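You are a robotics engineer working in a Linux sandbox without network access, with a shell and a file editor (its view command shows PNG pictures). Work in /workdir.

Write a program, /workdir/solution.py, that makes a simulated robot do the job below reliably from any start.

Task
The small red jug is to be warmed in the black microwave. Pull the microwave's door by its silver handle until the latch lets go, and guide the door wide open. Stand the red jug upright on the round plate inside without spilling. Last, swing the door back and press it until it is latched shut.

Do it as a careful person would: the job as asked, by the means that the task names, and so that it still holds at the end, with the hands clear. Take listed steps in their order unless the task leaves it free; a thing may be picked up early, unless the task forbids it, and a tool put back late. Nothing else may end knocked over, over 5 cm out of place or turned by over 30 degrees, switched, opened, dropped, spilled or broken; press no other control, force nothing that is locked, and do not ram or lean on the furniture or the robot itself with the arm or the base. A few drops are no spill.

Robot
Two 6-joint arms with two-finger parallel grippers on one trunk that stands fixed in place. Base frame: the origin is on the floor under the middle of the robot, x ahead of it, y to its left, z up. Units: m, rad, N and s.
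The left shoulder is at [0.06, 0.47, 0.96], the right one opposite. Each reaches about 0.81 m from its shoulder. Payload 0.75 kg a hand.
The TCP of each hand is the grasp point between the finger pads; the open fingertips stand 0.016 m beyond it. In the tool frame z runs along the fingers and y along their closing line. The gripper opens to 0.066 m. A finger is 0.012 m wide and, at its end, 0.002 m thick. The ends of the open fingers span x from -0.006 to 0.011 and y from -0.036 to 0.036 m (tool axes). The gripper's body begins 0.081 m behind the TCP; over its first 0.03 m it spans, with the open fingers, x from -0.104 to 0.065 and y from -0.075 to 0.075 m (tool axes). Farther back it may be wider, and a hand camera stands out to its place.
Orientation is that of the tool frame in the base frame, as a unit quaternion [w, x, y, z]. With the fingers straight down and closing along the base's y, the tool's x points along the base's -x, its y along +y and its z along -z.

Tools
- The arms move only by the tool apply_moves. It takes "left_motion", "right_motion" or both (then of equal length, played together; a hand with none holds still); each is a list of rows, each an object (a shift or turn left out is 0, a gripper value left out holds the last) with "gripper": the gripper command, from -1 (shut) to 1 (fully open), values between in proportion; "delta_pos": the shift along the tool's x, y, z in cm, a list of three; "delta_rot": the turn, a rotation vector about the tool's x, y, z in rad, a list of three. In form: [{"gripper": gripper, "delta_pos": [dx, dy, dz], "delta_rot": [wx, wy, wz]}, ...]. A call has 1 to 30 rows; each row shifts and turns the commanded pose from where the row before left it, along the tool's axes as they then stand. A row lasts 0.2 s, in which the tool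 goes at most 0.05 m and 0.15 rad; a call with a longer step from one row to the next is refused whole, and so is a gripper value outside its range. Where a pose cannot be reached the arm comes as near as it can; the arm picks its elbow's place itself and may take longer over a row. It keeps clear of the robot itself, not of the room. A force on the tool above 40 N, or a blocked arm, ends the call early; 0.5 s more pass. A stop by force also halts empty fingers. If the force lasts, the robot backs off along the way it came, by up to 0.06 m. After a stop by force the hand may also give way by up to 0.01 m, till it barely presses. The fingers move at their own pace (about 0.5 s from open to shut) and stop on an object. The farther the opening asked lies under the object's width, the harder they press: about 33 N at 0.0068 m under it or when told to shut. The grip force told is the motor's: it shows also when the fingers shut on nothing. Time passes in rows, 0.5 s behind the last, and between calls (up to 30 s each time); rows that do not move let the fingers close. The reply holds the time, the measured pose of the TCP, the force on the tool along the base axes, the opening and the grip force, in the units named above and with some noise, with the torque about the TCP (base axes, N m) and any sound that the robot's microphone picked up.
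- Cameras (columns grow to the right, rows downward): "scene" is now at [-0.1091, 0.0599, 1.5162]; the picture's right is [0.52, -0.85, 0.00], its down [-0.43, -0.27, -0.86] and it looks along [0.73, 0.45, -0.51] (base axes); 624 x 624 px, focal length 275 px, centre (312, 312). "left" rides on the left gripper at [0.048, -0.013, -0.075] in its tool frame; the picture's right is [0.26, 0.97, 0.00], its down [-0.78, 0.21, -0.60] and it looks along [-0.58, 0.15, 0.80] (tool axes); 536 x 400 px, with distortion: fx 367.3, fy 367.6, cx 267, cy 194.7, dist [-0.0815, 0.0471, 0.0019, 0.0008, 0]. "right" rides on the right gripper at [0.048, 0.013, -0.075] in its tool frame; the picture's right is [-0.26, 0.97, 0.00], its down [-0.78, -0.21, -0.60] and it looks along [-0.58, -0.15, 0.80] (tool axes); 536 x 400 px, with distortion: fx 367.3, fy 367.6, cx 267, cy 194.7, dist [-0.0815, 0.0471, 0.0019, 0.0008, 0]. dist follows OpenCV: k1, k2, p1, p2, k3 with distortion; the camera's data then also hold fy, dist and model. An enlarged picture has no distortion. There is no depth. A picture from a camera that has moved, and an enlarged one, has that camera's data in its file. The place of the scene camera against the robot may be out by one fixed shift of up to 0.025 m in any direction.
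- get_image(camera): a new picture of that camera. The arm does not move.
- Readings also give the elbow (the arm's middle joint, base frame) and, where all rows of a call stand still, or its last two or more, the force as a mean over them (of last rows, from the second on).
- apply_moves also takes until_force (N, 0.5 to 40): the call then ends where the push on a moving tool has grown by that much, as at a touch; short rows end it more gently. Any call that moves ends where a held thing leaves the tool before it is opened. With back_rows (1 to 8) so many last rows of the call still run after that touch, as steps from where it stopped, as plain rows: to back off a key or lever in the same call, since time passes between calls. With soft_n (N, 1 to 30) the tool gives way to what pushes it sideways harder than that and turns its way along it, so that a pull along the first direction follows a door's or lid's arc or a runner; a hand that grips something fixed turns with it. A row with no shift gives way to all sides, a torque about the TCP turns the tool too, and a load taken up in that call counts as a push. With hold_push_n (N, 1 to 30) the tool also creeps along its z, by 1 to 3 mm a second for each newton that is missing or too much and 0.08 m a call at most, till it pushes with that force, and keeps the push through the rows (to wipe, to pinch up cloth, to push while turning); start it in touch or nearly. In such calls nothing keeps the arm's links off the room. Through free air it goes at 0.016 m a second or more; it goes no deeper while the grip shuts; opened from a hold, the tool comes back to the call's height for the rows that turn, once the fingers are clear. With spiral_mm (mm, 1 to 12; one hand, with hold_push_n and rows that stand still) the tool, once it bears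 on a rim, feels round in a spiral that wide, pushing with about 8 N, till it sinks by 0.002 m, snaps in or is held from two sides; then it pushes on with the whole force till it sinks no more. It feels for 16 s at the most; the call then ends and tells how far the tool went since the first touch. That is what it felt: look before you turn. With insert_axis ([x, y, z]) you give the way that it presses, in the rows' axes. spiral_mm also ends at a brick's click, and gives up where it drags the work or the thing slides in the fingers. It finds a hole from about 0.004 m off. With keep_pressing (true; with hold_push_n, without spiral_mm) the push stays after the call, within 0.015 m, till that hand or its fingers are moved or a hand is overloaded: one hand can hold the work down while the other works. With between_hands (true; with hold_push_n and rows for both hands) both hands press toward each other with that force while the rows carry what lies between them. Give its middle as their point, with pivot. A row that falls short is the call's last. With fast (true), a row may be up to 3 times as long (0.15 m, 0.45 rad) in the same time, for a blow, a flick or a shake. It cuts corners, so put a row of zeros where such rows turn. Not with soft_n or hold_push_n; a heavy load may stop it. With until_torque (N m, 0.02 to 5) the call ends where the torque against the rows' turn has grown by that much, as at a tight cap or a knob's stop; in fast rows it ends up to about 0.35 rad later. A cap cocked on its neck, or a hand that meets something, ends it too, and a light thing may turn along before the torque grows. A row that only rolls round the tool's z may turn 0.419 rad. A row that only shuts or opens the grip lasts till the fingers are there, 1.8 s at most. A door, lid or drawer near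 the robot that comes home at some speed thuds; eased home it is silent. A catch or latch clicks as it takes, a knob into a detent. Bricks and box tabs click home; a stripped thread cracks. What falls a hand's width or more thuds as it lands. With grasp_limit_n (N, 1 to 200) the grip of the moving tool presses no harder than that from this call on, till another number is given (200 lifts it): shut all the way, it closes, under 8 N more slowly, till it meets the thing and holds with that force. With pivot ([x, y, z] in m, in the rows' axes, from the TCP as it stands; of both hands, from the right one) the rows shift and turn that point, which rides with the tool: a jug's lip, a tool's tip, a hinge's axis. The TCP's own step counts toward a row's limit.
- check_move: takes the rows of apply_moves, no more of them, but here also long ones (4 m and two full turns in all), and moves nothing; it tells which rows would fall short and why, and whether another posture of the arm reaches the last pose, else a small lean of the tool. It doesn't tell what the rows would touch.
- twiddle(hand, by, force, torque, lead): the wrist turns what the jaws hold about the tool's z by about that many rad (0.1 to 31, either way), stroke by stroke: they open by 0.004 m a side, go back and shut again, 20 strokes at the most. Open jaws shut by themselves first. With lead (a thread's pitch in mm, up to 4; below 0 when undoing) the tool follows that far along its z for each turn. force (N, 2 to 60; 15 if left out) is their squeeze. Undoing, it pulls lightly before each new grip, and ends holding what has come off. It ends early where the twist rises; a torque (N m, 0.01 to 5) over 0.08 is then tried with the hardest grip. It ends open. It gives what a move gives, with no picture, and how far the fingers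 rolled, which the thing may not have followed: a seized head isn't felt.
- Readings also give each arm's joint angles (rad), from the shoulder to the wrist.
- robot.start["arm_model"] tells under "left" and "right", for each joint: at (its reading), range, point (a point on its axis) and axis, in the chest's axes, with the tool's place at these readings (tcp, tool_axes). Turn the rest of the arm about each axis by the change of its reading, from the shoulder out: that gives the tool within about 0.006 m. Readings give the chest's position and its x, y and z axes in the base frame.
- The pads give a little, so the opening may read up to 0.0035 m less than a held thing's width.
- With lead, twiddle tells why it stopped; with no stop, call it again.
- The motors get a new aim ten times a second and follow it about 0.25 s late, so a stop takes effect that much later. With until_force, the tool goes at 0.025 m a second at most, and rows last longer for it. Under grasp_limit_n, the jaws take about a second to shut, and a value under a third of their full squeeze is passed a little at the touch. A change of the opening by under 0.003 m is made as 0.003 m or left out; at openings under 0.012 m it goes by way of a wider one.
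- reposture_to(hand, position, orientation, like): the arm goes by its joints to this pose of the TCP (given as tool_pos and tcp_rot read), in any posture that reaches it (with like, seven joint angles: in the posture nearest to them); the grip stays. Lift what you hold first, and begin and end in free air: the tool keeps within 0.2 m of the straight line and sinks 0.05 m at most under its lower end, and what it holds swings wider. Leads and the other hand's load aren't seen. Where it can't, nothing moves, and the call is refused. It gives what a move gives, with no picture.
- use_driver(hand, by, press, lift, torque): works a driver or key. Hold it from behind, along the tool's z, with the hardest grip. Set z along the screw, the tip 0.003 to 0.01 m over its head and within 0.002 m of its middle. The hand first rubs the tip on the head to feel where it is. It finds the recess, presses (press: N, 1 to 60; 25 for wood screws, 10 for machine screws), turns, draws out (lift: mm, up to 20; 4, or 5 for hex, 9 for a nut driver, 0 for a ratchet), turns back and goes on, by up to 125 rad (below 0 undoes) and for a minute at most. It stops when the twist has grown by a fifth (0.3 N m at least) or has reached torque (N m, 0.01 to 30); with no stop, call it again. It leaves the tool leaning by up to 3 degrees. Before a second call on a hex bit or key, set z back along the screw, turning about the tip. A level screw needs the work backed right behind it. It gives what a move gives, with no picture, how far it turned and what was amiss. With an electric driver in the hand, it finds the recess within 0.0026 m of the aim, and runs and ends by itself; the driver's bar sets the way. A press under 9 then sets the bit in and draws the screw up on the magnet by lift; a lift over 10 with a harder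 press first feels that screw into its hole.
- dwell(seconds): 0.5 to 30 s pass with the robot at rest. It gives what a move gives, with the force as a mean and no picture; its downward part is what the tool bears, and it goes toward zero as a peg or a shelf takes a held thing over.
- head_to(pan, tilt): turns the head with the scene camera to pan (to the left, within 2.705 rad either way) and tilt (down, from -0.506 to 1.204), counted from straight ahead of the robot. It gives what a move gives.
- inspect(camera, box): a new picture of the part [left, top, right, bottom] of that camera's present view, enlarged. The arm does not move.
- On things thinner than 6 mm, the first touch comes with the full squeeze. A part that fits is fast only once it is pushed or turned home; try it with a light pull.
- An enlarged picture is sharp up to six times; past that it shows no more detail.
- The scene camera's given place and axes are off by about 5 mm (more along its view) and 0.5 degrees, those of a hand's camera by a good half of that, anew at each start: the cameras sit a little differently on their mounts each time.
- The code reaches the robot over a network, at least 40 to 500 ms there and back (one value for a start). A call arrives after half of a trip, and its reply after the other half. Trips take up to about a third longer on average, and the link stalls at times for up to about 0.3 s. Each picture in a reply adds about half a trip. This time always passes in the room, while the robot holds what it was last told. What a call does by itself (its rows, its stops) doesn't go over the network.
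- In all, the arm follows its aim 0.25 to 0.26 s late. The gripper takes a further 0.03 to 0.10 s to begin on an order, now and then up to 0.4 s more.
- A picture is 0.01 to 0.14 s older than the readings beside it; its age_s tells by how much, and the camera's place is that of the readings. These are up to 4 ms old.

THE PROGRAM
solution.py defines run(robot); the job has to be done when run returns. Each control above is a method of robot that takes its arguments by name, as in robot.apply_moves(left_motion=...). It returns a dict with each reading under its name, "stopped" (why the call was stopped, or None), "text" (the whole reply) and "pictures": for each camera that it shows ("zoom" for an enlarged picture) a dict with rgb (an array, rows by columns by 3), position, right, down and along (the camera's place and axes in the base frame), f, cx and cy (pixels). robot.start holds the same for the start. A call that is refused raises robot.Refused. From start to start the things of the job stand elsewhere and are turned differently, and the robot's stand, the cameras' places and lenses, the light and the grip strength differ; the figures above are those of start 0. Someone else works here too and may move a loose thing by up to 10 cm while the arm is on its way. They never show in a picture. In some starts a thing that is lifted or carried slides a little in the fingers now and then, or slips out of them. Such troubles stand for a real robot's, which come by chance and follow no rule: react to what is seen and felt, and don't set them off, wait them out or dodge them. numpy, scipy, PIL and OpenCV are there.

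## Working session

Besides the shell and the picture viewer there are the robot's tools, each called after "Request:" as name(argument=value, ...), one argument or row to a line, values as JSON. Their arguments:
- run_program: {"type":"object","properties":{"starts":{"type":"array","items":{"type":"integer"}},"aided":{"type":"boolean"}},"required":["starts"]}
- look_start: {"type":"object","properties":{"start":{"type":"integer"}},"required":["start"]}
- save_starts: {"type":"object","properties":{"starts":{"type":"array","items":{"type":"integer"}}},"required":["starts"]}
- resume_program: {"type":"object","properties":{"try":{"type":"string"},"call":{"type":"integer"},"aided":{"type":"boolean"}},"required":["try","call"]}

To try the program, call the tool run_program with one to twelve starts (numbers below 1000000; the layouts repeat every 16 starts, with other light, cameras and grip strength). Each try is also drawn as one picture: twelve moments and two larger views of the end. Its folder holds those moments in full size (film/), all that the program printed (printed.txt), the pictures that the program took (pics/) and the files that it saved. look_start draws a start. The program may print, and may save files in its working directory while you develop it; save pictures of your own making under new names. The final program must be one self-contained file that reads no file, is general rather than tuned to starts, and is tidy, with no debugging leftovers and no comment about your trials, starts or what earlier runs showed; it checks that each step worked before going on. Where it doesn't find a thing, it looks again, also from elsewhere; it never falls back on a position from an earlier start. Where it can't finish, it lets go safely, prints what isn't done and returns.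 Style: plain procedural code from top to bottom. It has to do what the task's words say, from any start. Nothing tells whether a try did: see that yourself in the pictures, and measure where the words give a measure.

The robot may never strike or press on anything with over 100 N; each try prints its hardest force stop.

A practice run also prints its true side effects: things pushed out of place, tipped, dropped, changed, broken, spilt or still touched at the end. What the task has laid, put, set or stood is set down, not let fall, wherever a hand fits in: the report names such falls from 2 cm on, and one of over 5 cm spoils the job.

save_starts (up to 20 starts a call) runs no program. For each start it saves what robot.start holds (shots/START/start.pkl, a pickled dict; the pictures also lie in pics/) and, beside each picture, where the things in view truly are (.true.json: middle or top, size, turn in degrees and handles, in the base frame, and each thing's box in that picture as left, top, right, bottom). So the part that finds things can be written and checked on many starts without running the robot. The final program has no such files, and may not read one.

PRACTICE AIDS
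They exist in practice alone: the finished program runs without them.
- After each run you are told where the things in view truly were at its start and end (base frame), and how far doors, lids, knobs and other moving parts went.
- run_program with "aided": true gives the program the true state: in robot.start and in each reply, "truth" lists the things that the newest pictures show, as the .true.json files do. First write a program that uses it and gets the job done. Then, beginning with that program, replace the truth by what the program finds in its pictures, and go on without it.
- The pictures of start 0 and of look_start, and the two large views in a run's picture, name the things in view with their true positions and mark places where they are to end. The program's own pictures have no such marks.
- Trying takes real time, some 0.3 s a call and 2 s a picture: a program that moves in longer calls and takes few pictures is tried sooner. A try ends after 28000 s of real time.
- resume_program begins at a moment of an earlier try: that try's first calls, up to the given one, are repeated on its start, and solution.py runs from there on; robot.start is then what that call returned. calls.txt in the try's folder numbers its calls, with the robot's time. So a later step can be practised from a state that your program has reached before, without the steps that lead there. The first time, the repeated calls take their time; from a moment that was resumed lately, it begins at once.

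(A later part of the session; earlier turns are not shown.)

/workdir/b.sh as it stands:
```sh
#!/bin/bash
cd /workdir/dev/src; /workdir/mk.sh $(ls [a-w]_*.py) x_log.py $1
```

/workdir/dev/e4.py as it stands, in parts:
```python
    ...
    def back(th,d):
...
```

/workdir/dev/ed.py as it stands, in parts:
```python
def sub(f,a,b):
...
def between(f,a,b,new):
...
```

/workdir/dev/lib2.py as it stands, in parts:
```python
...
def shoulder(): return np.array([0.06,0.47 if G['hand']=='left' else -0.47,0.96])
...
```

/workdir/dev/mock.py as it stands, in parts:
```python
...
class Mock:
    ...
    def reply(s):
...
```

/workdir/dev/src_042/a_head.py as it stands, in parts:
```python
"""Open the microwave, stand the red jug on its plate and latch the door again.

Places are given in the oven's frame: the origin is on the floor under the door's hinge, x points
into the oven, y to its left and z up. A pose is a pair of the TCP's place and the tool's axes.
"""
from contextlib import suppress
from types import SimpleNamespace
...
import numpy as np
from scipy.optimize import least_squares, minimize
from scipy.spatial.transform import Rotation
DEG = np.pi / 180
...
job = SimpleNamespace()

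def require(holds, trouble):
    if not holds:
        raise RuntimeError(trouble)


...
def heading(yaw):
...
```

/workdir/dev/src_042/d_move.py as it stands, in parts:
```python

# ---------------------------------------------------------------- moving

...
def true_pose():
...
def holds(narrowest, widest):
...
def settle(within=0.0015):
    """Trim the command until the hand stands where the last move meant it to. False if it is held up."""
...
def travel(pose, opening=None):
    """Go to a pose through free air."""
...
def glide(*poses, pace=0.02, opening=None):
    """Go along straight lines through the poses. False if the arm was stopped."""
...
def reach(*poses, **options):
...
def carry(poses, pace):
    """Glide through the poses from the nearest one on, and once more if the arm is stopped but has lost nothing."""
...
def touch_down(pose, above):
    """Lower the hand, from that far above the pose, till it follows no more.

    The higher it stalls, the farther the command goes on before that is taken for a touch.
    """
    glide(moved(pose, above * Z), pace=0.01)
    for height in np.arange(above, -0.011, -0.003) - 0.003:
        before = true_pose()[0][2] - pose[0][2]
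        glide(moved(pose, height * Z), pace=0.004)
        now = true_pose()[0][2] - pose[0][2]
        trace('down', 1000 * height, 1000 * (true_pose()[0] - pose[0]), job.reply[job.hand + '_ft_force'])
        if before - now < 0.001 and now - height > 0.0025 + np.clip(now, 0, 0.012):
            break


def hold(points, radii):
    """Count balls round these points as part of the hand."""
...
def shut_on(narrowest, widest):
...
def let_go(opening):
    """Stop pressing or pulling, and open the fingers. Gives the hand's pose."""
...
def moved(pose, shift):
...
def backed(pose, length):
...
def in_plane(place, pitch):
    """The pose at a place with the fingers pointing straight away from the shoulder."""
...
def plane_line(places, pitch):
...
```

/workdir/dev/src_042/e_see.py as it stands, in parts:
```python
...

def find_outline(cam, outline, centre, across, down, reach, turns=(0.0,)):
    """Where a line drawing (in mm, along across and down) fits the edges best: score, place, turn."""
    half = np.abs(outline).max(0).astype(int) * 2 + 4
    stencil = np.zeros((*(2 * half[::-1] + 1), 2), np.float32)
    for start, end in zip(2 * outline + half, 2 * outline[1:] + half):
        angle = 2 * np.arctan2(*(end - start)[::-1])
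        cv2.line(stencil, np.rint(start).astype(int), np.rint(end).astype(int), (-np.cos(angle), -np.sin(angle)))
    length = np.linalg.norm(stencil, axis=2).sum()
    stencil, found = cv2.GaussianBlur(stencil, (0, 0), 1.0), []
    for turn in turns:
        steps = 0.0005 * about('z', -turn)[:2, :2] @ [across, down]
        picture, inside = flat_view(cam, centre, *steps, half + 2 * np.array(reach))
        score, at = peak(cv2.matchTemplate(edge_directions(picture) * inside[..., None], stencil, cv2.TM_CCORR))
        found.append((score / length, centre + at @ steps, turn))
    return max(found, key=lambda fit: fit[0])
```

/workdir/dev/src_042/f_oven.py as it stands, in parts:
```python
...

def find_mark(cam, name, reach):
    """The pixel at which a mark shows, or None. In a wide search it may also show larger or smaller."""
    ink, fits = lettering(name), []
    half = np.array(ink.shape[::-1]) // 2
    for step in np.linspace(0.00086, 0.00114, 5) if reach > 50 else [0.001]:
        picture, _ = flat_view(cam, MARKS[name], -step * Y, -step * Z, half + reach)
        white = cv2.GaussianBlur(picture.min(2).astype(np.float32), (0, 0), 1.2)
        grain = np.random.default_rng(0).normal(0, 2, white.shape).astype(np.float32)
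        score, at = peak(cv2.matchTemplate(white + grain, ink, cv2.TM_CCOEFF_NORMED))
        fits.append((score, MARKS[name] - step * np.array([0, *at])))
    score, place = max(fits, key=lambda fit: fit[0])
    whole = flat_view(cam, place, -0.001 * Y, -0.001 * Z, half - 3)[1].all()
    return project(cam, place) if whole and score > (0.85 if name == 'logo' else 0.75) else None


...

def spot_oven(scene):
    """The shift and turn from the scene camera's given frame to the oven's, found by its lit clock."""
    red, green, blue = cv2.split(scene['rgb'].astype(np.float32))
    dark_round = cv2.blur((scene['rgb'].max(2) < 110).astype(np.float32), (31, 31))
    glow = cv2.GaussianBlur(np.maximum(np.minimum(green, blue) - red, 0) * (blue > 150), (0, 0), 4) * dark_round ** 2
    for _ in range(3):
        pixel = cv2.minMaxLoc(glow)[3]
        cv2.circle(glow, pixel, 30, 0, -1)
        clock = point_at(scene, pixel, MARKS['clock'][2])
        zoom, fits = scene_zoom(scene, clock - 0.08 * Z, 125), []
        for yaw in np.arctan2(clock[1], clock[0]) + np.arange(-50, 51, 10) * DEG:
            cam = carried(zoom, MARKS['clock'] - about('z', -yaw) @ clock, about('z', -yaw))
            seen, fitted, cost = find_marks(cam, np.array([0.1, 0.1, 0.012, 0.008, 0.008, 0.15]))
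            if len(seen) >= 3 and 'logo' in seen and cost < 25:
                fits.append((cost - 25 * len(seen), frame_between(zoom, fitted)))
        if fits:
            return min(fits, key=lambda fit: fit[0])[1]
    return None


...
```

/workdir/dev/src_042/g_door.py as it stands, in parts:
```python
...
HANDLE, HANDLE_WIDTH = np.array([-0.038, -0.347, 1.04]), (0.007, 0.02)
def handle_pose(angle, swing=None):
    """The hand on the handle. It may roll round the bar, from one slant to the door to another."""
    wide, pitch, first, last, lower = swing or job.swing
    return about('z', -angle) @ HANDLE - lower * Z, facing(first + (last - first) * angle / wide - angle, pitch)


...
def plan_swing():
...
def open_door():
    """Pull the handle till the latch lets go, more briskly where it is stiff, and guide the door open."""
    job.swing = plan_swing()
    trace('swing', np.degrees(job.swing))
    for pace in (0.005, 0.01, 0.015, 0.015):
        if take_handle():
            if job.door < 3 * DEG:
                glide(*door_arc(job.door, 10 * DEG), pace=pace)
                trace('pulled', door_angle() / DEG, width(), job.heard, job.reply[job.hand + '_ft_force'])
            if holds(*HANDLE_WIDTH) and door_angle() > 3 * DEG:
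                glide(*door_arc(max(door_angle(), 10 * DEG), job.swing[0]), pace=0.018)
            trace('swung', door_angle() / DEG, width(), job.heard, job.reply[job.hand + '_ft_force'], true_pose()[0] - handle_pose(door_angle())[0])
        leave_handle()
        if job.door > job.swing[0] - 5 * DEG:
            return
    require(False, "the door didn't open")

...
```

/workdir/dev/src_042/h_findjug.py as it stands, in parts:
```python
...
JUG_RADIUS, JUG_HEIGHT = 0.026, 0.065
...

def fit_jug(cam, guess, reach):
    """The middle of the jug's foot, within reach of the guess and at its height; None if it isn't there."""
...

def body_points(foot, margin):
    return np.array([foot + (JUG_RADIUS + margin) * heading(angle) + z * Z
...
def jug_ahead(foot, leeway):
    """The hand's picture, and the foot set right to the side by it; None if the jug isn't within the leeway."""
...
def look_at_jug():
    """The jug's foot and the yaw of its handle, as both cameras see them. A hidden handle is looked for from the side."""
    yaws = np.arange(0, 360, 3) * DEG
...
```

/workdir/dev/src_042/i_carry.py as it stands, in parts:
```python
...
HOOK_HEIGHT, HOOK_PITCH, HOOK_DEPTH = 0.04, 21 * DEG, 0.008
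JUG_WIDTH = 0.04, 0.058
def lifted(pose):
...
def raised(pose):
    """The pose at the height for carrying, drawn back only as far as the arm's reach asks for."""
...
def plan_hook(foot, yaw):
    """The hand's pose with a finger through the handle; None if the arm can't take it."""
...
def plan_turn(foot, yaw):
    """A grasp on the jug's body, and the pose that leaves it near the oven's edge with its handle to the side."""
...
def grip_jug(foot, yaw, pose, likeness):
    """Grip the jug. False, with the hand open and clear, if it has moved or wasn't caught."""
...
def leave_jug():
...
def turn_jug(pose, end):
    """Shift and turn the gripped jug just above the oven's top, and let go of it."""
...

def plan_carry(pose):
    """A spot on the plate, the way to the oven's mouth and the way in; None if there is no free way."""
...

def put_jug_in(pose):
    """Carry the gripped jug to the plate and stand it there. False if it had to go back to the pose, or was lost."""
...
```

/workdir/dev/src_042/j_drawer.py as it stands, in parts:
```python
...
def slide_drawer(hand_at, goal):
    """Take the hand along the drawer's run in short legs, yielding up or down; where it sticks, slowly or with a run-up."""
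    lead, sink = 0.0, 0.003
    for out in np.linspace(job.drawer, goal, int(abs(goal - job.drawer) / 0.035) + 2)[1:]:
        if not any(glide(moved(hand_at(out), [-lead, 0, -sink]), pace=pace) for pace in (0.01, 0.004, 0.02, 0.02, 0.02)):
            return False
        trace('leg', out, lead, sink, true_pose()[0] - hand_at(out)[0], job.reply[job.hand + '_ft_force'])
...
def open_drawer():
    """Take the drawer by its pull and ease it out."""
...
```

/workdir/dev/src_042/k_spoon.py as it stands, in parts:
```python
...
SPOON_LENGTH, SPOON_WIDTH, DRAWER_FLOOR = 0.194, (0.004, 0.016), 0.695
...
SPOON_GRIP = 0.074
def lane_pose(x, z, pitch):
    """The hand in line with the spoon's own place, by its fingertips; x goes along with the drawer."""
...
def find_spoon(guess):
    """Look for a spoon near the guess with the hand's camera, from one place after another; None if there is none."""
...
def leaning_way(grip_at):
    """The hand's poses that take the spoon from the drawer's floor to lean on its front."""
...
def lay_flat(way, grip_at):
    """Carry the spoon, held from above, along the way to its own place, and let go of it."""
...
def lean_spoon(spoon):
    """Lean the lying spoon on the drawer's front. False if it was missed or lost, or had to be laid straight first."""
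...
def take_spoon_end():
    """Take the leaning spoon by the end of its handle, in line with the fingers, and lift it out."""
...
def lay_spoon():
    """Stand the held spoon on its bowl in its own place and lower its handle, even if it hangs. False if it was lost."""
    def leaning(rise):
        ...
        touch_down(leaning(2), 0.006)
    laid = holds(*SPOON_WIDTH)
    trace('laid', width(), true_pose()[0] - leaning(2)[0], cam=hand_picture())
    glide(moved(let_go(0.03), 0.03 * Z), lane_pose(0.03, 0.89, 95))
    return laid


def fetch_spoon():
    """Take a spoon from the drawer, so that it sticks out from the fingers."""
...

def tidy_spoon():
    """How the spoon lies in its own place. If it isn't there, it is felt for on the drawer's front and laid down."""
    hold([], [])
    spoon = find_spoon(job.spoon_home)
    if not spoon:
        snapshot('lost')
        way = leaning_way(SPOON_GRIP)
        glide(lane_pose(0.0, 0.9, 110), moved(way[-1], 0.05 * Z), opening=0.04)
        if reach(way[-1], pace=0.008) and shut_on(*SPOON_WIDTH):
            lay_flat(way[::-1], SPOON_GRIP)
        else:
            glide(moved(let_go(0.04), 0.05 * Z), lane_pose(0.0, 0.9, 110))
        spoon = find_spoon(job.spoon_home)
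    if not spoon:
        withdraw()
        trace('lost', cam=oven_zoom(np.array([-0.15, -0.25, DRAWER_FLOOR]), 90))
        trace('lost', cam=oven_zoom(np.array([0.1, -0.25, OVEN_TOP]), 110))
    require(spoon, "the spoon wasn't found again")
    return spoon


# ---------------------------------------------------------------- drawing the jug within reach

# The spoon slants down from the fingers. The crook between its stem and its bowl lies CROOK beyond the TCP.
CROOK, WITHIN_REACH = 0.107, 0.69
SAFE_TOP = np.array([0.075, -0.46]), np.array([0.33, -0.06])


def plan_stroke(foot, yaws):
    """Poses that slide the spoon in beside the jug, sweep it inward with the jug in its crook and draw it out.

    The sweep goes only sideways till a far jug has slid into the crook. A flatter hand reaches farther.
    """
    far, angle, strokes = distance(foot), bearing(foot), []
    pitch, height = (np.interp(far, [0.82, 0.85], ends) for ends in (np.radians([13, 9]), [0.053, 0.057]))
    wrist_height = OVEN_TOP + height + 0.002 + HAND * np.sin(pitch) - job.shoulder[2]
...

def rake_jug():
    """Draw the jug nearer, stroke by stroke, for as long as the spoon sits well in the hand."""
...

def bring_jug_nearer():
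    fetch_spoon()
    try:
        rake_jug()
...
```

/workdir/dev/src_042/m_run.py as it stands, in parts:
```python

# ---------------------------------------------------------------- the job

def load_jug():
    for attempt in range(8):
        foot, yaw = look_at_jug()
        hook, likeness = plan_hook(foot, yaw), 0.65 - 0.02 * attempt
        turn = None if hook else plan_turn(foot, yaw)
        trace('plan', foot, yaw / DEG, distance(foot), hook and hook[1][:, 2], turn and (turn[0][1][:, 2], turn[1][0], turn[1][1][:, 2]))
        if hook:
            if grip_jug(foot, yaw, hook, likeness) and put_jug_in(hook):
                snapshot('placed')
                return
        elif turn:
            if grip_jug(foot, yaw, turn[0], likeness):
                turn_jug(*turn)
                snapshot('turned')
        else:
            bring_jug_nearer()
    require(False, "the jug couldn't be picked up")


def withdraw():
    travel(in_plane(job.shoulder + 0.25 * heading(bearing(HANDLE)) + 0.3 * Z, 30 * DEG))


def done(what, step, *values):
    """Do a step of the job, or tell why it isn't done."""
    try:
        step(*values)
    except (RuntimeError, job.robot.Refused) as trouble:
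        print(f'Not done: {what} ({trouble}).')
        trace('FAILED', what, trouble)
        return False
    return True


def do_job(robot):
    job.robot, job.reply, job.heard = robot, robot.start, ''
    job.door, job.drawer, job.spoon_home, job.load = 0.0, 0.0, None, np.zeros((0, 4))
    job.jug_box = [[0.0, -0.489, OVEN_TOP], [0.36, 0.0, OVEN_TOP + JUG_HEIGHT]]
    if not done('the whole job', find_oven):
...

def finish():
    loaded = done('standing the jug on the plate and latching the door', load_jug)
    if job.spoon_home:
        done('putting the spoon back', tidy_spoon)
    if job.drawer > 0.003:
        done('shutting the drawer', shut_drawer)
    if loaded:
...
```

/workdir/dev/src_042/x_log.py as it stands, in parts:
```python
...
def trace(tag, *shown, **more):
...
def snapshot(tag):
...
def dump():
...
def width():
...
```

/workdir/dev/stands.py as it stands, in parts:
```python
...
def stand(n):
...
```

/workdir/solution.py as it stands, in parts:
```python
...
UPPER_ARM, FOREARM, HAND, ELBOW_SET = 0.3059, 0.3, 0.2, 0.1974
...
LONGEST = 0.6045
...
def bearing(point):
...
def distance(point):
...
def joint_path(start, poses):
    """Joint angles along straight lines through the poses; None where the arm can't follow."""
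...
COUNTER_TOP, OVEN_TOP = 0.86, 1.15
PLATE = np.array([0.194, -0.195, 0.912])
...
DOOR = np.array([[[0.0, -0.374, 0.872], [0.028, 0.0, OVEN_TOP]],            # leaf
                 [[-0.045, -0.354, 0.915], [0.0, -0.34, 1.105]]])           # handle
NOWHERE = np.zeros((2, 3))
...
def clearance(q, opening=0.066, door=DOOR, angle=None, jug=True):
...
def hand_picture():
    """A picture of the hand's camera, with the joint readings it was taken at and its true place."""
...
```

```bash
cd /workdir/dev/src; PYTHONPATH=.. python3 - <<'E'
from ed import *
sub('a_head.py','import least_squares, minimize','import least_squares')
sub('a_head.py','''"""Open the microwave, stand the red jug on its plate and latch the door again.

''','''"""Open the microwave, stand the red jug on its plate and latch the door again.

A jug that stands beyond the arm's reach is first drawn nearer with a spoon from the drawer under the
microwave; the spoon is put back and the drawer is shut before the door is.

''')
# moving
sub('d_move.py','''        trace('down', 1000 * height, 1000 * (true_pose()[0] - pose[0]), job.reply[job.hand + '_ft_force'])
''','''        trace('down', 1000 * height, 1000 * (true_pose()[0] - pose[0]), job.reply[job.hand + '_ft_force'])
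''')
# the way to the plate
between('i_carry.py','def plan_carry','def put_jug_in','''def ways_in():
    """Spots on the plate, the nearest to its middle first, each with the hand's way there from the oven's mouth."""
    middle, low = PLATE - 0.025 * heading(bearing(PLATE)), PLATE[2] + HOOK_HEIGHT + 0.014
    for shift in sorted(np.mgrid[-0.04:0.001:0.02, -0.06:0.061:0.02, 0:1].reshape(3, -1).T, key=np.linalg.norm):
        end = np.r_[(middle + shift)[:2], low]
        for side in PLATE[1] + np.array([0, 0.03, -0.03, 0.06, -0.06]):
            mouth = np.array([-0.075, side, low])
            line = plane_line([mouth, end - 0.115 * heading(bearing(end)), end], HOOK_PITCH)
            yield middle + shift, [moved(pose, np.interp(pose[0][0], [-0.075, 0.035, 0.07], [0.02, 0.008, 0]) * Z)
                                   for pose in [in_plane(mouth, HOOK_PITCH), *line]]


def plate_is_reachable(door_angle):
    """Whether the arm gets to the plate past a door that is open so far."""
    return any(all(q is not None and clearance(q, 0.052, DOOR, door_angle) > 0.005 for q in map(solve, way))
               for _, way in ways_in())


def plan_carry(pose):
    """A spot on the plate, the way to the oven's mouth and the way in; None if there is no free way."""
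    start = raised(pose)[0]
    drawn = start - 0.06 * heading(bearing(start))
    for spot, ((mouth, _), *way_in) in ways_in():
        to_mouth = [lifted(pose), raised(pose), in_plane(drawn, HOOK_PITCH)]
        to_mouth += plane_line([drawn, np.r_[mouth[:2], start[2]], mouth], HOOK_PITCH)
        path = joint_path(job.q, to_mouth + way_in)
        if path is not None and all(clearance(q, 0.052, jug=False) > 0.009 for q in path[:16:-3]):
            return spot, to_mouth, way_in
    return None


''')
between('i_carry.py','def put_jug_in',None,'''def stand_jug(spot, way_back):
    """Set the held jug down at the spot on the plate, leave the oven and see on the way that the jug stands."""
    touch_down(in_plane(spot + HOOK_HEIGHT * Z, HOOK_PITCH), 0.012)
    rest = let_go(0.066)
    trace('released', true_pose()[0] - spot - HOOK_HEIGHT * Z, cam=hand_picture())
    way_out = [pose for pose in way_back if distance(pose[0]) < distance(spot) - 0.074]
    glide(backed(rest, 0.035), way_out[0], pace=0.012)
    foot = np.r_[backed(rest, HOOK_DEPTH)[0][:2], PLATE[2]]
    seen = any(jug_ahead(foot, leeway)[1] is not None for leeway in (0.018, 0.05))
    carry(way_out, 0.02)
    require(seen, "the jug isn't seen standing on the plate")


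def put_jug_in(pose):
    """Carry the gripped jug to the plate and stand it there. False if it had to go back to the pose, or was lost."""
    plan = plan_carry(pose)
    if plan is None:
        leave_jug()
    require(plan, 'the arm has no free way to the plate')
    spot, to_mouth, way_in = plan
    trace('carry', spot, to_mouth[-1][0])
    if carry(to_mouth[:2], 0.006) and carry(to_mouth[1:], 0.018) and holds(*JUG_WIDTH):
        job.jug_box = NOWHERE
        settle(0.003)
        trace('mouth', width(), true_pose()[0] - to_mouth[-1][0], cam=hand_picture())
        if carry(way_in, 0.012) and holds(*JUG_WIDTH):
            trace('inside', width(), true_pose()[0] - way_in[-1][0], cam=hand_picture())
            stand_jug(spot, way_in[::-1] + to_mouth[-1:])
            return True
    if holds(*JUG_WIDTH):
        carry(way_in[::-1] + to_mouth[::-1], 0.012)
        touch_down(pose, 0.009)
    leave_jug()
    return False
''')
sub('i_carry.py','def plate_is_reachable(door_angle):','def plate_is_reachable(angle):')
sub('i_carry.py','DOOR, door_angle) >','DOOR, angle) >')
sub('g_door.py',"""    trace('swing', np.degrees(job.swing))
""","""    trace('swing', np.degrees(job.swing))
    require(plate_is_reachable(job.swing[0]), 'the open door would stand between the arm and the plate')
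""")
sub('g_door.py','''    """The hand on the handle. It may roll round the bar, from one slant to the door to another."""
''','''    """The hand on the handle, with the door open by that angle.

    A swing is the door's widest angle, the hand's pitch, its first and last slant to the door (it rolls
    round the bar in between) and how much lower than usual it grips.
    """
''')
sub('h_findjug.py',"""as both cameras see them. A hidden handle is looked for from the side.""","""as both cameras see them. A hidden handle is sought from aside.""")
sub('j_drawer.py','''    """Take the hand along the drawer's run in short legs, yielding up or down; where it sticks, slowly or with a run-up."""
    lead, sink = 0.0, 0.003
    for out in np.linspace(job.drawer, goal, int(abs(goal - job.drawer) / 0.035) + 2)[1:]:
        if not any(glide(moved(hand_at(out), [-lead, 0, -sink]), pace=pace) for pace in (0.01, 0.004, 0.02, 0.02, 0.02)):
''','''    """Take the hand along the drawer's run in short legs, yielding up or down; where it sticks, at another pace."""
    lead, sink = 0.0, 0.003
    for out in np.linspace(job.drawer, goal, int(abs(goal - job.drawer) / 0.035) + 2)[1:]:
        pose = moved(hand_at(out), [-lead, 0, -sink])
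        if not any(glide(pose, pace=pace) for pace in (0.01, 0.004, 0.02, 0.02, 0.02)):
''')
sub('k_spoon.py','''    """Stand the held spoon on its bowl in its own place and lower its handle, even if it hangs. False if it was lost."""''',
'''    """Stand the held spoon on its bowl in its own place and lower its handle, even if it hangs from the fingers."""''')
sub('k_spoon.py','''    laid = holds(*SPOON_WIDTH)
''','')
sub('k_spoon.py','''lane_pose(0.03, 0.89, 95))
    return laid
''','''lane_pose(0.03, 0.89, 95))
''')
between('k_spoon.py','def fetch_spoon','# ------------------------------------------','''def tidy_spoon():
    """How the spoon lies in its own place; None if it is lost. If it leans on the drawer's front, it is laid down."""
    hold([], [])
    spoon = find_spoon(job.spoon_home)
    if spoon is None:
        snapshot('lost')
        way = leaning_way(SPOON_GRIP)
        glide(lane_pose(0.0, 0.9, 110), moved(way[-1], 0.05 * Z), opening=0.04)
        if reach(way[-1], pace=0.008) and shut_on(*SPOON_WIDTH):
            lay_flat(way[::-1], SPOON_GRIP)
        else:
            glide(moved(let_go(0.04), 0.05 * Z), lane_pose(0.0, 0.9, 110))
        spoon = find_spoon(job.spoon_home)
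    if spoon is None:
        print("Not done: putting a spoon back (it isn't seen in its place in the drawer).")
        job.spoon_home = None
    return spoon


def fetch_spoon():
    """Take a spoon from the drawer so that it sticks out from the fingers: the same one again, unless it is lost."""
    for _ in range(5):
        spoon = tidy_spoon() if job.spoon_home else None
        if spoon is None:
            open_drawer()
            job.spoon_home = spoon = find_spoon((np.array([-job.drawer, -0.27, DRAWER_FLOOR]), 0.0))
            require(spoon, 'no spoon was found')
            snapshot('drawer')
        if lean_spoon(spoon) and take_spoon_end():
            snapshot('armed')
            return
    require(False, "the spoon couldn't be picked up")


''')
between('k_spoon.py','def plan_stroke','def rake_jug','''def sweep_of(foot, side, short):
    """The jug's bearings and the distances it gains in a sweep to that side, as long as it stays well on the top.

    The sweep goes only sideways till a jug, of which the crook falls so far short, has slid into it.
    """
    arcs = np.arange(0.0, 0.4, 0.005)
    gains = np.maximum(arcs - 2.5 * short, 0.0) / 1.75
    angles = bearing(foot) + side * arcs / (distance(foot) - gains / 2)
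    spots = job.shoulder[:2] + (distance(foot) - gains)[:, None] * np.c_[np.cos(angles), np.sin(angles)]
    low, high = np.minimum(SAFE_TOP[0], spots[0] - 0.001), np.maximum(SAFE_TOP[1], spots[0] + 0.001)
    count = np.argmin(np.r_[np.all((low < spots) & (spots < high), axis=1), False])
    return angles[:count], gains[:count]


def plan_stroke(foot, yaws):
    """Poses that slide the spoon in beside the jug, sweep it inward with the jug in its crook and draw it out.

    The jug's handle may lie at any of the yaws. A flatter hand reaches farther.
    """
    far, angle, strokes = distance(foot), bearing(foot), []
    pitch, height = (np.interp(far, [0.82, 0.85], ends) for ends in (np.radians([13, 9]), [0.053, 0.057]))
    wrist_height = OVEN_TOP + height + 0.002 + HAND * np.sin(pitch) - job.shoulder[2]
    longest = np.sqrt((LONGEST - 0.002) ** 2 - wrist_height ** 2) + HAND * np.cos(pitch) + CROOK
    first = min(far + 0.006, longest)

    def rake(towards, out, lift, slant=pitch):
        place = job.shoulder + (out - CROOK) * heading(towards)
        return in_plane(np.r_[place[:2], OVEN_TOP + height + lift], slant)

    for side in (1, -1):
        handle = max(-side * 0.066 * np.sin(yaws - angle))
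        # A handle that points to the robot on the spoon's side rolls the jug outward.
        rolled = max(-side * 0.022 * np.sin(yaws - angle) * (np.cos(yaws - angle) < 0.1))
        short = max(far + max(rolled, 0.0) + 0.006 - longest, 0.0)
        angles, gains = sweep_of(foot, side, short)
        count = np.sum(first - gains > 0.657)
        if count > 5 and short < 0.05:
            rank = short > 0.028, round(-gains[count - 1], 2), handle
            strokes.append((rank, side, handle, short, angles[:count], first - gains[:count]))
    require(strokes, 'the spoon has no room or reach to draw the jug nearer')
    _, side, handle, short, angles, outs = min(strokes)
    lane = angle - side * (max(handle, JUG_RADIUS) + 0.042) / far
    angles = angles - side * (0.03 + min(short, 0.015)) / far
    clear, last = angles[-1] - side * 0.06 / outs[-1], outs[-1]
    trace('stroke', far, first, last, side, (angles[-1] - angles[0]) / DEG, handle, short)
    way_in = [rake(lane, first - 0.17, 0.07), rake(lane, first - 0.17, 0.018, 15 * DEG),
              rake(lane, first - 0.05, 0.01), rake(lane, first, 0.002)]
    way_back = [rake(clear, min(last + 0.015, first), 0.004), rake(clear, min(last - 0.01, 0.74), 0.11),
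                rake(clear, 0.56, 0.11)]
    return way_in, [rake(towards, out, 0.0) for towards, out in zip(angles, outs)], way_back


''')
sub('k_spoon.py','''def bring_jug_nearer():
''','''def bring_jug_nearer():
    """Borrow a spoon, draw the jug nearer with it and lay it back."""
''')
open('m_run.py','w').write('''

# ---------------------------------------------------------------- the job

def load_jug():
    """Bring the jug within reach, turn it so that it can be carried, and stand it on the plate."""
    for attempt in range(8):
        foot, yaw = look_at_jug()
        hook, likeness = plan_hook(foot, yaw), 0.65 - 0.02 * attempt
        turn = None if hook else plan_turn(foot, yaw)
        trace('plan', foot, yaw / DEG, distance(foot), hook and hook[1][:, 2], turn and (turn[0][1][:, 2], turn[1][0], turn[1][1][:, 2]))
        if hook:
            if grip_jug(foot, yaw, hook, likeness) and put_jug_in(hook):
                snapshot('placed')
                return
        elif turn:
            if grip_jug(foot, yaw, turn[0], likeness):
                turn_jug(*turn)
                snapshot('turned')
        else:
            bring_jug_nearer()
    require(False, "the jug couldn't be picked up")


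def withdraw():
    travel(in_plane(job.shoulder + 0.25 * heading(bearing(HANDLE)) + 0.3 * Z, 30 * DEG), 0.066)


def let_go_safely():
    """If the fingers still grip something: lower it till it rests, if it is loose; then open them and back away."""
    if job.reply[job.hand + '_grip_force'] < 10 or holds(-1.0, 0.004):
        return
    pose = true_pose()
    for depth in np.arange(0.005, 0.4, 0.005) if len(job.load) else []:
        if not glide(moved(pose, -depth * Z), pace=0.005) or true_pose()[0][2] > pose[0][2] - depth + 0.01:
            break
    glide(backed(let_go(min(job.reply[job.hand + '_width'] + 0.025, 0.066)), 0.06), pace=0.012)


def done(what, step):
    """Do a step of the job. If it fails, tell what isn't done and let go of what the hand holds."""
    try:
        step()
    except (RuntimeError, job.robot.Refused) as trouble:
        print(f'Not done: {what} ({trouble}).')
        trace('FAILED', what, trouble)
        with suppress(RuntimeError, job.robot.Refused):
            let_go_safely()
        return False
    return True


def run(robot):
    job.robot, job.reply, job.heard = robot, robot.start, ''
    job.door, job.drawer, job.spoon_home, job.load = 0.0, 0.0, None, np.zeros((0, 4))
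    job.jug_box = [[0.0, -0.489, OVEN_TOP], [0.36, 0.0, OVEN_TOP + JUG_HEIGHT]]
    if not done('the whole job', find_oven):
        return
    trace('oven', job.shoulder, job.offsets, job.scene['position'])
    if done('the whole job', calibrate) and done('the whole job', open_door):
        snapshot('open')
        loaded = done('standing the jug on the plate and latching the door', load_jug)
        if job.spoon_home:
            done('putting the spoon back', tidy_spoon)
        if job.drawer > 0.003:
            done('shutting the drawer', shut_drawer)
        if loaded:
            done('latching the door', shut_door)
    done('drawing the hand back', withdraw)
''')
open('r4.py','w').write('''do_job = run
def run(robot):
    try:
        do_job(robot)
    finally:
        dump()
''')
open('x_log.py','a').write('''def finish():
    loaded = done('jug', load_jug)
    if job.spoon_home: done('spoon', tidy_spoon)
    if job.drawer > 0.003: done('drawer', shut_drawer)
    if loaded: done('door', shut_door)
''')
E
cat > /workdir/final.sh <<'E'
#!/bin/bash
# builds the tidy solution.py: the sources without their logging lines
cd /workdir/dev/src; cat $(ls [a-w]_*.py) | grep -Ev '^\s*(trace|snapshot|record)\(' > /workdir/solution.py; cd /workdir; python3 -m py_compile solution.py
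E
chmod +x /workdir/final.sh; cd /workdir; ./b.sh r4.py; cd dev; python3 - <<'E'
from stands import *
import time
for n in 'ABCD':
    stand(n);s=plan_swing();t=time.time();print(n,plate_is_reachable(s[0]),round(time.time()-t,2))
E
for a in "A .2 -.44 143" "D .07 -.38 86"; do python3 t23.py $a | cut -c1-130 | grep -v "spoon \|lay_flat\|drawer\|take_handle"; done
```

```text
A True 0.0
B True 0.0
C False 0.05
D True 0.15
look_at_jug  n= 25 clear 0.078 (0.96) wrist  0.84.. 1.03 roll 0.00 span 0.565 end [-0.01  -0.362  1.24 ]
   plan [ 0.2  -0.44  1.15] 144.0 0.8236218792625655 None None
take_spoon_end n= 27 clear 0.050 (0.96) wrist  0.31.. 1.48 roll 1.16 span 0.441 end [-0.266 -0.25   0.88 ]
take_spoon_end n=  5 clear 0.025 (0.80) wrist  0.31.. 0.32 roll 1.54 span 0.224 end [-0.296 -0.25   0.855]
take_spoon_end n= 22 clear -0.091 (0.09) wrist  0.32.. 0.80 roll 1.54 span 0.329 end [-0.246 -0.25   1.052]
   stroke 0.8236218792625655 0.8296218792625655 0.6587621231243009 1 24.837236673581888 0.02933890977266757 0.008398170703214802
rake_jug     n= 48 clear 0.032 (0.73) wrist  0.41.. 0.99 roll 0.41 span 0.505 end [-0.073 -0.39   1.273]
rake_jug     n=  7 clear 0.005 (0.86) wrist  0.31.. 0.41 roll 0.00 span 0.505 end [-0.073 -0.39   1.221]
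rake_jug     n= 20 clear -0.039 (0.50) wrist  0.30.. 0.59 roll 0.00 span 0.601 end [ 0.081 -0.462  1.205]
rake_jug     n= 68 clear -0.045 (0.12) wrist  0.17.. 0.59 roll 0.00 span 0.601 end [-0.021 -0.136  1.203]
rake_jug     n= 27 clear -0.006 (0.00) wrist  0.17.. 0.55 roll 0.01 span 0.527 end [-0.12  -0.18   1.313]
spoon_in_line n= 33 clear 0.038 (0.24) wrist  0.53.. 0.88 roll 0.41 span 0.473 end [-0.246 -0.25   1.052]
look_at_jug  n= 20 clear 0.065 (0.90) wrist  0.73.. 1.19 roll 0.02 span 0.503 end [-0.06  -0.189  1.24 ]
look_at_jug  n= 41 clear 0.060 (0.46) wrist  0.73.. 1.28 roll 0.90 span 0.548 end [-0.067 -0.094  1.25 ]
   plan [ 0.09 -0.2   1.15] 144.0 0.6636663318264684 None (array([ 0.941, -0.218, -0.259]), array([ 0.072, -0.199,  1.197]), array
grip_jug     n= 35 clear 0.017 (0.97) wrist  0.43.. 1.28 roll 0.90 span 0.548 end [-0.014 -0.176  1.225]
grip_jug     n=  7 clear -0.016 (0.86) wrist  0.42.. 0.43 roll 0.70 span 0.523 end [ 0.043 -0.189  1.21 ]
grip_jug     n=  6 clear -0.029 (0.83) wrist  0.42.. 0.45 roll 0.62 span 0.555 end [ 0.09  -0.2    1.197]
turn_jug     n= 18 clear -0.040 (0.00) wrist  0.45.. 1.14 roll 1.09 span 0.596 end [ 0.072 -0.199  1.203]
leave_jug    n= 13 clear -0.029 (0.00) wrist  1.12.. 1.26 roll 1.21 span 0.593 end [-0.002 -0.122  1.225]
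look_at_jug  n= 51 clear 0.007 (0.00) wrist  0.73.. 1.26 roll 1.21 span 0.578 end [-0.06  -0.189  1.24 ]
look_at_jug  n= 41 clear 0.060 (0.46) wrist  0.73.. 1.28 roll 0.90 span 0.548 end [-0.067 -0.094  1.25 ]
   plan [ 0.09 -0.2   1.15] 144.0 0.6636663318264684 None (array([ 0.941, -0.218, -0.259]), array([ 0.072, -0.199,  1.197]), array
grip_jug     n= 35 clear 0.017 (0.97) wrist  0.43.. 1.28 roll 0.90 span 0.548 end [-0.014 -0.176  1.225]
grip_jug     n=  7 clear -0.016 (0.86) wrist  0.42.. 0.43 roll 0.70 span 0.523 end [ 0.043 -0.189  1.21 ]
grip_jug     n=  6 clear -0.029 (0.83) wrist  0.42.. 0.45 roll 0.62 span 0.555 end [ 0.09  -0.2    1.197]
turn_jug     n= 18 clear -0.040 (0.00) wrist  0.45.. 1.14 roll 1.09 span 0.596 end [ 0.072 -0.199  1.203]
leave_jug    n= 12 clear -0.029 (0.00) wrist  1.12.. 1.26 roll 1.21 span 0.593 end [-0.002 -0.122  1.225]
look_at_jug  n= 51 clear 0.007 (0.00) wrist  0.73.. 1.26 roll 1.21 span 0.578 end [-0.06  -0.189  1.24 ]
look_at_jug  n= 41 clear 0.060 (0.46) wrist  0.73.. 1.28 roll 0.90 span 0.548 end [-0.067 -0.094  1.25 ]
   plan [ 0.09 -0.2   1.15] 144.0 0.6636663318264684 None (array([ 0.941, -0.218, -0.259]), array([ 0.072, -0.199,  1.197]), array
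grip_jug     n= 35 clear 0.017 (0.97) wrist  0.43.. 1.28 roll 0.90 span 0.548 end [-0.014 -0.176  1.225]
grip_jug     n=  7 clear -0.016 (0.86) wrist  0.42.. 0.43 roll 0.70 span 0.523 end [ 0.043 -0.189  1.21 ]
grip_jug     n=  6 clear -0.029 (0.83) wrist  0.42.. 0.45 roll 0.62 span 0.555 end [ 0.09  -0.2    1.197]
turn_jug     n= 18 clear -0.040 (0.00) wrist  0.45.. 1.14 roll 1.09 span 0.596 end [ 0.072 -0.199  1.203]
leave_jug    n= 12 clear -0.029 (0.00) wrist  1.12.. 1.26 roll 1.21 span 0.593 end [-0.002 -0.122  1.225]
look_at_jug  n= 51 clear 0.007 (0.00) wrist  0.73.. 1.26 roll 1.21 span 0.578 end [-0.06  -0.189  1.24 ]
look_at_jug  n= 41 clear 0.060 (0.46) wrist  0.73.. 1.28 roll 0.90 span 0.548 end [-0.067 -0.094  1.25 ]
   plan [ 0.09 -0.2   1.15] 144.0 0.6636663318264684 None (array([ 0.941, -0.218, -0.259]), array([ 0.072, -0.199,  1.197]), array
grip_jug     n= 35 clear 0.017 (0.97) wrist  0.43.. 1.28 roll 0.90 span 0.548 end [-0.014 -0.176  1.225]
grip_jug     n=  7 clear -0.016 (0.86) wrist  0.42.. 0.43 roll 0.70 span 0.523 end [ 0.043 -0.189  1.21 ]
grip_jug     n=  6 clear -0.029 (0.83) wrist  0.42.. 0.45 roll 0.62 span 0.555 end [ 0.09  -0.2    1.197]
turn_jug     n= 18 clear -0.040 (0.00) wrist  0.45.. 1.14 roll 1.09 span 0.596 end [ 0.072 -0.199  1.203]
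leave_jug    n= 13 clear -0.029 (0.00) wrist  1.12.. 1.26 roll 1.21 span 0.593 end [-0.002 -0.122  1.225]
look_at_jug  n= 51 clear 0.007 (0.00) wrist  0.73.. 1.26 roll 1.21 span 0.578 end [-0.06  -0.189  1.24 ]
look_at_jug  n= 41 clear 0.060 (0.46) wrist  0.73.. 1.28 roll 0.90 span 0.548 end [-0.067 -0.094  1.25 ]
   plan [ 0.09 -0.2   1.15] 144.0 0.6636663318264684 None (array([ 0.941, -0.218, -0.259]), array([ 0.072, -0.199,  1.197]), array
grip_jug     n= 35 clear 0.017 (0.97) wrist  0.43.. 1.28 roll 0.90 span 0.548 end [-0.014 -0.176  1.225]
grip_jug     n=  7 clear -0.016 (0.86) wrist  0.42.. 0.43 roll 0.70 span 0.523 end [ 0.043 -0.189  1.21 ]
grip_jug     n=  6 clear -0.029 (0.83) wrist  0.42.. 0.45 roll 0.62 span 0.555 end [ 0.09  -0.2    1.197]
turn_jug     n= 18 clear -0.040 (0.00) wrist  0.45.. 1.14 roll 1.09 span 0.596 end [ 0.072 -0.199  1.203]
leave_jug    n= 13 clear -0.029 (0.00) wrist  1.12.. 1.26 roll 1.21 span 0.593 end [-0.002 -0.122  1.225]
look_at_jug  n= 51 clear 0.007 (0.00) wrist  0.73.. 1.26 roll 1.21 span 0.578 end [-0.06  -0.189  1.24 ]
look_at_jug  n= 41 clear 0.060 (0.46) wrist  0.73.. 1.28 roll 0.90 span 0.548 end [-0.067 -0.094  1.25 ]
   plan [ 0.09 -0.2   1.15] 144.0 0.6636663318264684 None (array([ 0.941, -0.218, -0.259]), array([ 0.072, -0.199,  1.197]), array
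grip_jug     n= 35 clear 0.017 (0.97) wrist  0.43.. 1.28 roll 0.90 span 0.548 end [-0.014 -0.176  1.225]
grip_jug     n=  7 clear -0.016 (0.86) wrist  0.42.. 0.43 roll 0.70 span 0.523 end [ 0.043 -0.189  1.21 ]
grip_jug     n=  6 clear -0.029 (0.83) wrist  0.42.. 0.45 roll 0.62 span 0.555 end [ 0.09  -0.2    1.197]
turn_jug     n= 18 clear -0.040 (0.00) wrist  0.45.. 1.14 roll 1.09 span 0.596 end [ 0.072 -0.199  1.203]
leave_jug    n= 12 clear -0.029 (0.00) wrist  1.12.. 1.26 roll 1.21 span 0.593 end [-0.002 -0.122  1.225]
look_at_jug  n= 51 clear 0.007 (0.00) wrist  0.73.. 1.26 roll 1.21 span 0.578 end [-0.06  -0.189  1.24 ]
look_at_jug  n= 41 clear 0.060 (0.46) wrist  0.73.. 1.28 roll 0.90 span 0.548 end [-0.067 -0.094  1.25 ]
   plan [ 0.09 -0.2   1.15] 144.0 0.6636663318264684 None (array([ 0.941, -0.218, -0.259]), array([ 0.072, -0.199,  1.197]), array
grip_jug     n= 35 clear 0.017 (0.97) wrist  0.43.. 1.28 roll 0.90 span 0.548 end [-0.014 -0.176  1.225]
grip_jug     n=  7 clear -0.016 (0.86) wrist  0.42.. 0.43 roll 0.70 span 0.523 end [ 0.043 -0.189  1.21 ]
grip_jug     n=  6 clear -0.029 (0.83) wrist  0.42.. 0.45 roll 0.62 span 0.555 end [ 0.09  -0.2    1.197]
turn_jug     n= 18 clear -0.040 (0.00) wrist  0.45.. 1.14 roll 1.09 span 0.596 end [ 0.072 -0.199  1.203]
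leave_jug    n= 12 clear -0.029 (0.00) wrist  1.12.. 1.26 roll 1.21 span 0.593 end [-0.002 -0.122  1.225]
Not done: jug (the jug couldn't be picked up).
   FAILED jug the jug couldn't be picked up
let_go_safely n=  7 clear 0.007 (0.00) wrist  1.26.. 1.37 roll 1.25 span 0.566 end [-0.042 -0.08   1.241]
withdraw     n= 58 clear 0.087 (0.00) wrist -0.34.. 1.06 roll 0.00 span 0.407 end [-0.337 -0.238  1.26 ]
309.9999999999956 139
look_at_jug  n= 30 clear 0.046 (0.80) wrist  1.03.. 1.07 roll 0.00 span 0.504 end [-0.069 -0.437  1.24 ]
look_at_jug  n= 58 clear 0.038 (0.53) wrist  1.07.. 2.00 roll 1.17 span 0.427 end [-0.047 -0.53   1.25 ]
   plan [ 0.07 -0.38  1.15] 87.0 0.3535066109449397 [ 0.933  0.033 -0.358] None
grip_jug     n=107 clear 0.010 (0.97) wrist  1.32.. 2.00 roll 1.17 span 0.427 end [-0.025 -0.383  1.227]
grip_jug     n=  8 clear -0.021 (0.88) wrist  0.98.. 1.32 roll 1.10 span 0.363 end [ 0.031 -0.381  1.205]
grip_jug     n=  7 clear -0.038 (0.86) wrist  0.77.. 0.98 roll 1.01 span 0.357 end [ 0.077 -0.38   1.187]
put_jug_in   n=  5 clear -0.040 (0.00) wrist  0.77.. 0.83 roll 0.99 span 0.382 end [ 0.077 -0.38   1.217]
put_jug_in   n= 59 clear -0.010 (0.00) wrist -0.39.. 0.83 roll 0.91 span 0.382 end [-0.075 -0.195  0.986]
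put_jug_in   n= 31 clear 0.015 (0.68) wrist -0.47..-0.32 roll 0.00 span 0.385 end [ 0.174 -0.149  0.966]
stand_jug    n=  3 clear 0.007 (0.67) wrist -0.37..-0.32 roll 0.00 span 0.385 end [ 0.174 -0.149  0.952]
stand_jug    n= 10 clear 0.007 (0.00) wrist -0.43..-0.37 roll 0.00 span 0.383 end [ 0.115 -0.199  0.966]
stand_jug    n= 24 clear 0.015 (0.08) wrist -0.47..-0.39 roll 0.00 span 0.311 end [-0.075 -0.195  0.986]
shut_door    n= 54 clear -0.031 (0.15) wrist  0.91.. 1.79 roll 0.84 span 0.573 end [-0.08 -0.34  1.  ]
shut_door    n=  9 clear 0.025 (0.78) wrist  0.69.. 0.91 roll 0.79 span 0.233 end [-0.038 -0.347  1.   ]
leave_handle n=  7 clear -0.004 (0.00) wrist  0.69.. 0.97 roll 0.67 span 0.249 end [-0.075 -0.36   1.039]
withdraw     n= 69 clear 0.019 (0.00) wrist  0.97.. 1.86 roll 0.64 span 0.407 end [-0.058 -0.362  1.26 ]
73.40000000000032 25
```

```bash
cd /workdir; ./final.sh; wc -l solution.py; awk 'length>120{print FILENAME": "FNR": "length}' solution.py; grep -n "trace\|snapshot\|record\|truth\|open(\|pickle\|width()" solution.py; python3 - <<'E'
import ast,builtins
src=open('/workdir/solution.py').read();t=ast.parse(src)
top=set(dir(builtins))
for n in t.body:
    if isinstance(n,ast.FunctionDef): top.add(n.name)
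    elif isinstance(n,(ast.Import,ast.ImportFrom)): top|={a.asname or a.name for a in n.names}
    else: top|={x.id for x in ast.walk(n) if isinstance(x,ast.Name) and isinstance(x.ctx,ast.Store)}
loads={x.id for x in ast.walk(t) if isinstance(x,ast.Name) and isinstance(x.ctx,ast.Load)}
print('unused top',[k for k in top-set(dir(builtins))-loads])
for f in t.body:
    if isinstance(f,ast.FunctionDef):
        st={x.id for x in ast.walk(f) if isinstance(x,ast.Name) and isinstance(x.ctx,ast.Store)}|{a.arg for a in ast.walk(f) if isinstance(a,ast.arg)}|{x.name for x in ast.walk(f) if isinstance(x,(ast.FunctionDef,ast.ExceptHandler)) and x is not f}
        ld={x.id for x in ast.walk(f) if isinstance(x,ast.Name) and isinstance(x.ctx,ast.Load)}
        if st-ld-{'_'}: print(f.name,'unused',st-ld-{'_'})
        if ld-st-top: print(f.name,'UNDEFINED',ld-st-top)
        if st&top-set(dir(builtins)): print(f.name,'shadows',st&top-set(dir(builtins)))
E
grep -n -B3 "^# -----" solution.py | grep -c "^[0-9]*-$"; sed -n '/^def send/,/^def friction_lead/p;/^def jug_likeness/,/^def in_sight/p;/^def rake_jug/,/^# ---/p' solution.py
```

```text
1452 solution.py
unused top ['run']
require shadows {'holds'}
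flat_view shadows {'a'}
find_outline shadows {'reach'}
find_mark shadows {'reach'}
find_marks shadows {'reach'}
fit_jug shadows {'reach'}
23
def send(rows):
    """One call of the arm. False if it was cut short."""
    job.reply = job.robot.apply_moves(**{job.hand + '_motion': rows})
    job.heard += ''.join(line for line in job.reply['text'].splitlines() if line.startswith('heard'))
    job.stopped = job.reply['stopped']
    if job.stopped or 'out of reach' in job.reply['text']:
        start_afresh()
        return False
    return True


def friction_lead(q):
def jug_likeness(foot, yaw):
    """How well, from 0 to 1, the red in the hand's picture covers a jug that stands there."""
    cam, handle = hand_picture(), foot + JUG_HANDLE @ [heading(yaw), Z]
    scale = cam['f'] / ((handle.mean(0) - cam['position']) @ cam['along'])
    shape = np.zeros(cam['rgb'].shape[:2], np.uint8)
    cv2.fillConvexPoly(shape, cv2.convexHull(project(cam, body_points(foot, 0.0)).astype(np.int32)), 1)
    cv2.polylines(shape, [project(cam, handle).astype(np.int32)], False, 1, int(0.0095 * scale))
    red = (redness(cam['rgb']) > 0.5) & (cv2.distanceTransform(1 - shape, cv2.DIST_L2, 3) < 0.025 * scale)
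    return (red & shape).sum() / max((red | shape).sum(), 1)


def in_sight(foot):
def rake_jug():
    """Draw the jug nearer, stroke by stroke, for as long as the spoon sits well in the hand."""
    for _ in range(5):
        if not spoon_in_line():
            return
        cam, foot = find_jug()
        if distance(foot) < WITHIN_REACH:
            return
        yaws = np.arange(0, 360, 6) * DEG
        scores = handle_scores(cam, foot, yaws)
        way_in, sweep, way_back = plan_stroke(foot, yaws[scores > scores.max() - 0.15])
        travel(way_in[0])
        glide(way_in[1], pace=0.015)
        settle(0.003)
        if holds(*SPOON_WIDTH) and jug_ahead(foot, 0.012)[1] is not None and glide(*way_in[2:], pace=0.015):
            settle(0.002)
            swept = carry(sweep, 0.008)
            carry(way_back if swept else [moved(backed(pose_of(job.q), 0.05), 0.02 * Z), way_back[-1]], 0.015)
        else:
            carry(way_in[::-1], 0.015)


def bring_jug_nearer():
    """Borrow a spoon, draw the jug nearer with it and lay it back."""
    fetch_spoon()
    try:
        rake_jug()
    finally:
        if holds(*SPOON_WIDTH):
            lay_spoon()


# ---------------------------------------------------------------- the job
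```

```bash
cd /workdir/dev/src; PYTHONPATH=.. python3 - <<'E'
import re
from ed import *
sub('a_head.py','''def require(holds, trouble):
    if not holds:''','''def require(condition, trouble):
    if not condition:''')
def rename(f,start,end):
    s=open(f).read();i=s.index(start);j=s.index(end,i) if end else len(s)
    open(f,'w').write(s[:i]+re.sub(r'\breach\b','leeway',s[i:j])+s[j:])
rename('e_see.py','def find_outline',None)
rename('f_oven.py','def find_mark(','def spot_oven')
rename('h_findjug.py','def fit_jug','def body_points')
sub('h_findjug.py',"within leeway of the guess and at its height; None if it isn't there","within the leeway of the guess and at its height; None if it isn't there")
E
cd /workdir; ./final.sh; awk 'length>120{print FNR": "$0}' solution.py; grep -n "leeway" solution.py | cut -c1-140; cp -r dev/src dev/src_043; cp solution.py dev/sol_043.py
```

```text
502:def find_outline(cam, outline, centre, across, down, leeway, turns=(0.0,)):
513:        picture, inside = flat_view(cam, centre, *steps, half + 2 * np.array(leeway))
547:def find_mark(cam, name, leeway):
551:    for step in np.linspace(0.00086, 0.00114, 5) if leeway > 50 else [0.001]:
552:        picture, _ = flat_view(cam, MARKS[name], -step * Y, -step * Z, half + leeway)
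571:    for name, leeway in (('clock', 70), ('time', 7), ('keys', 25), ('logo', 35), *((name, 4) for name in MARKS)):
572:        seen[name] = find_mark(fitted, name, leeway)
812:def fit_jug(cam, guess, leeway):
813:    """The middle of the jug's foot, within the leeway of the guess and at its height; None if it isn't there."""
819:    for step in (0.004, 0.002, 0.0006)[leeway < 0.02:]:
820:        shifts = np.mgrid[-3 * leeway:3 * leeway:2 * step, -leeway:leeway:step, 0:1].reshape(3, -1).T
821:        feet = guess + shifts[np.hypot(*shifts.T[:2]) < max(leeway, 0.025)] @ view_axes(cam, guess)
833:        guess, leeway = feet[score.argmax()], 3 * step
898:def jug_ahead(foot, leeway):
899:    """The hand's picture, and the foot set right to the side by it; None if the jug isn't within the leeway."""
901:    seen, (along, across, _) = fit_jug(cam, foot, leeway), view_axes(cam, foot)
903:    if seen is None or abs((seen - foot) @ across) > leeway or abs((seen - foot) @ along) > leeway + 0.06 * far:
1056:    seen = any(jug_ahead(foot, leeway)[1] is not None for leeway in (0.018, 0.05))
```

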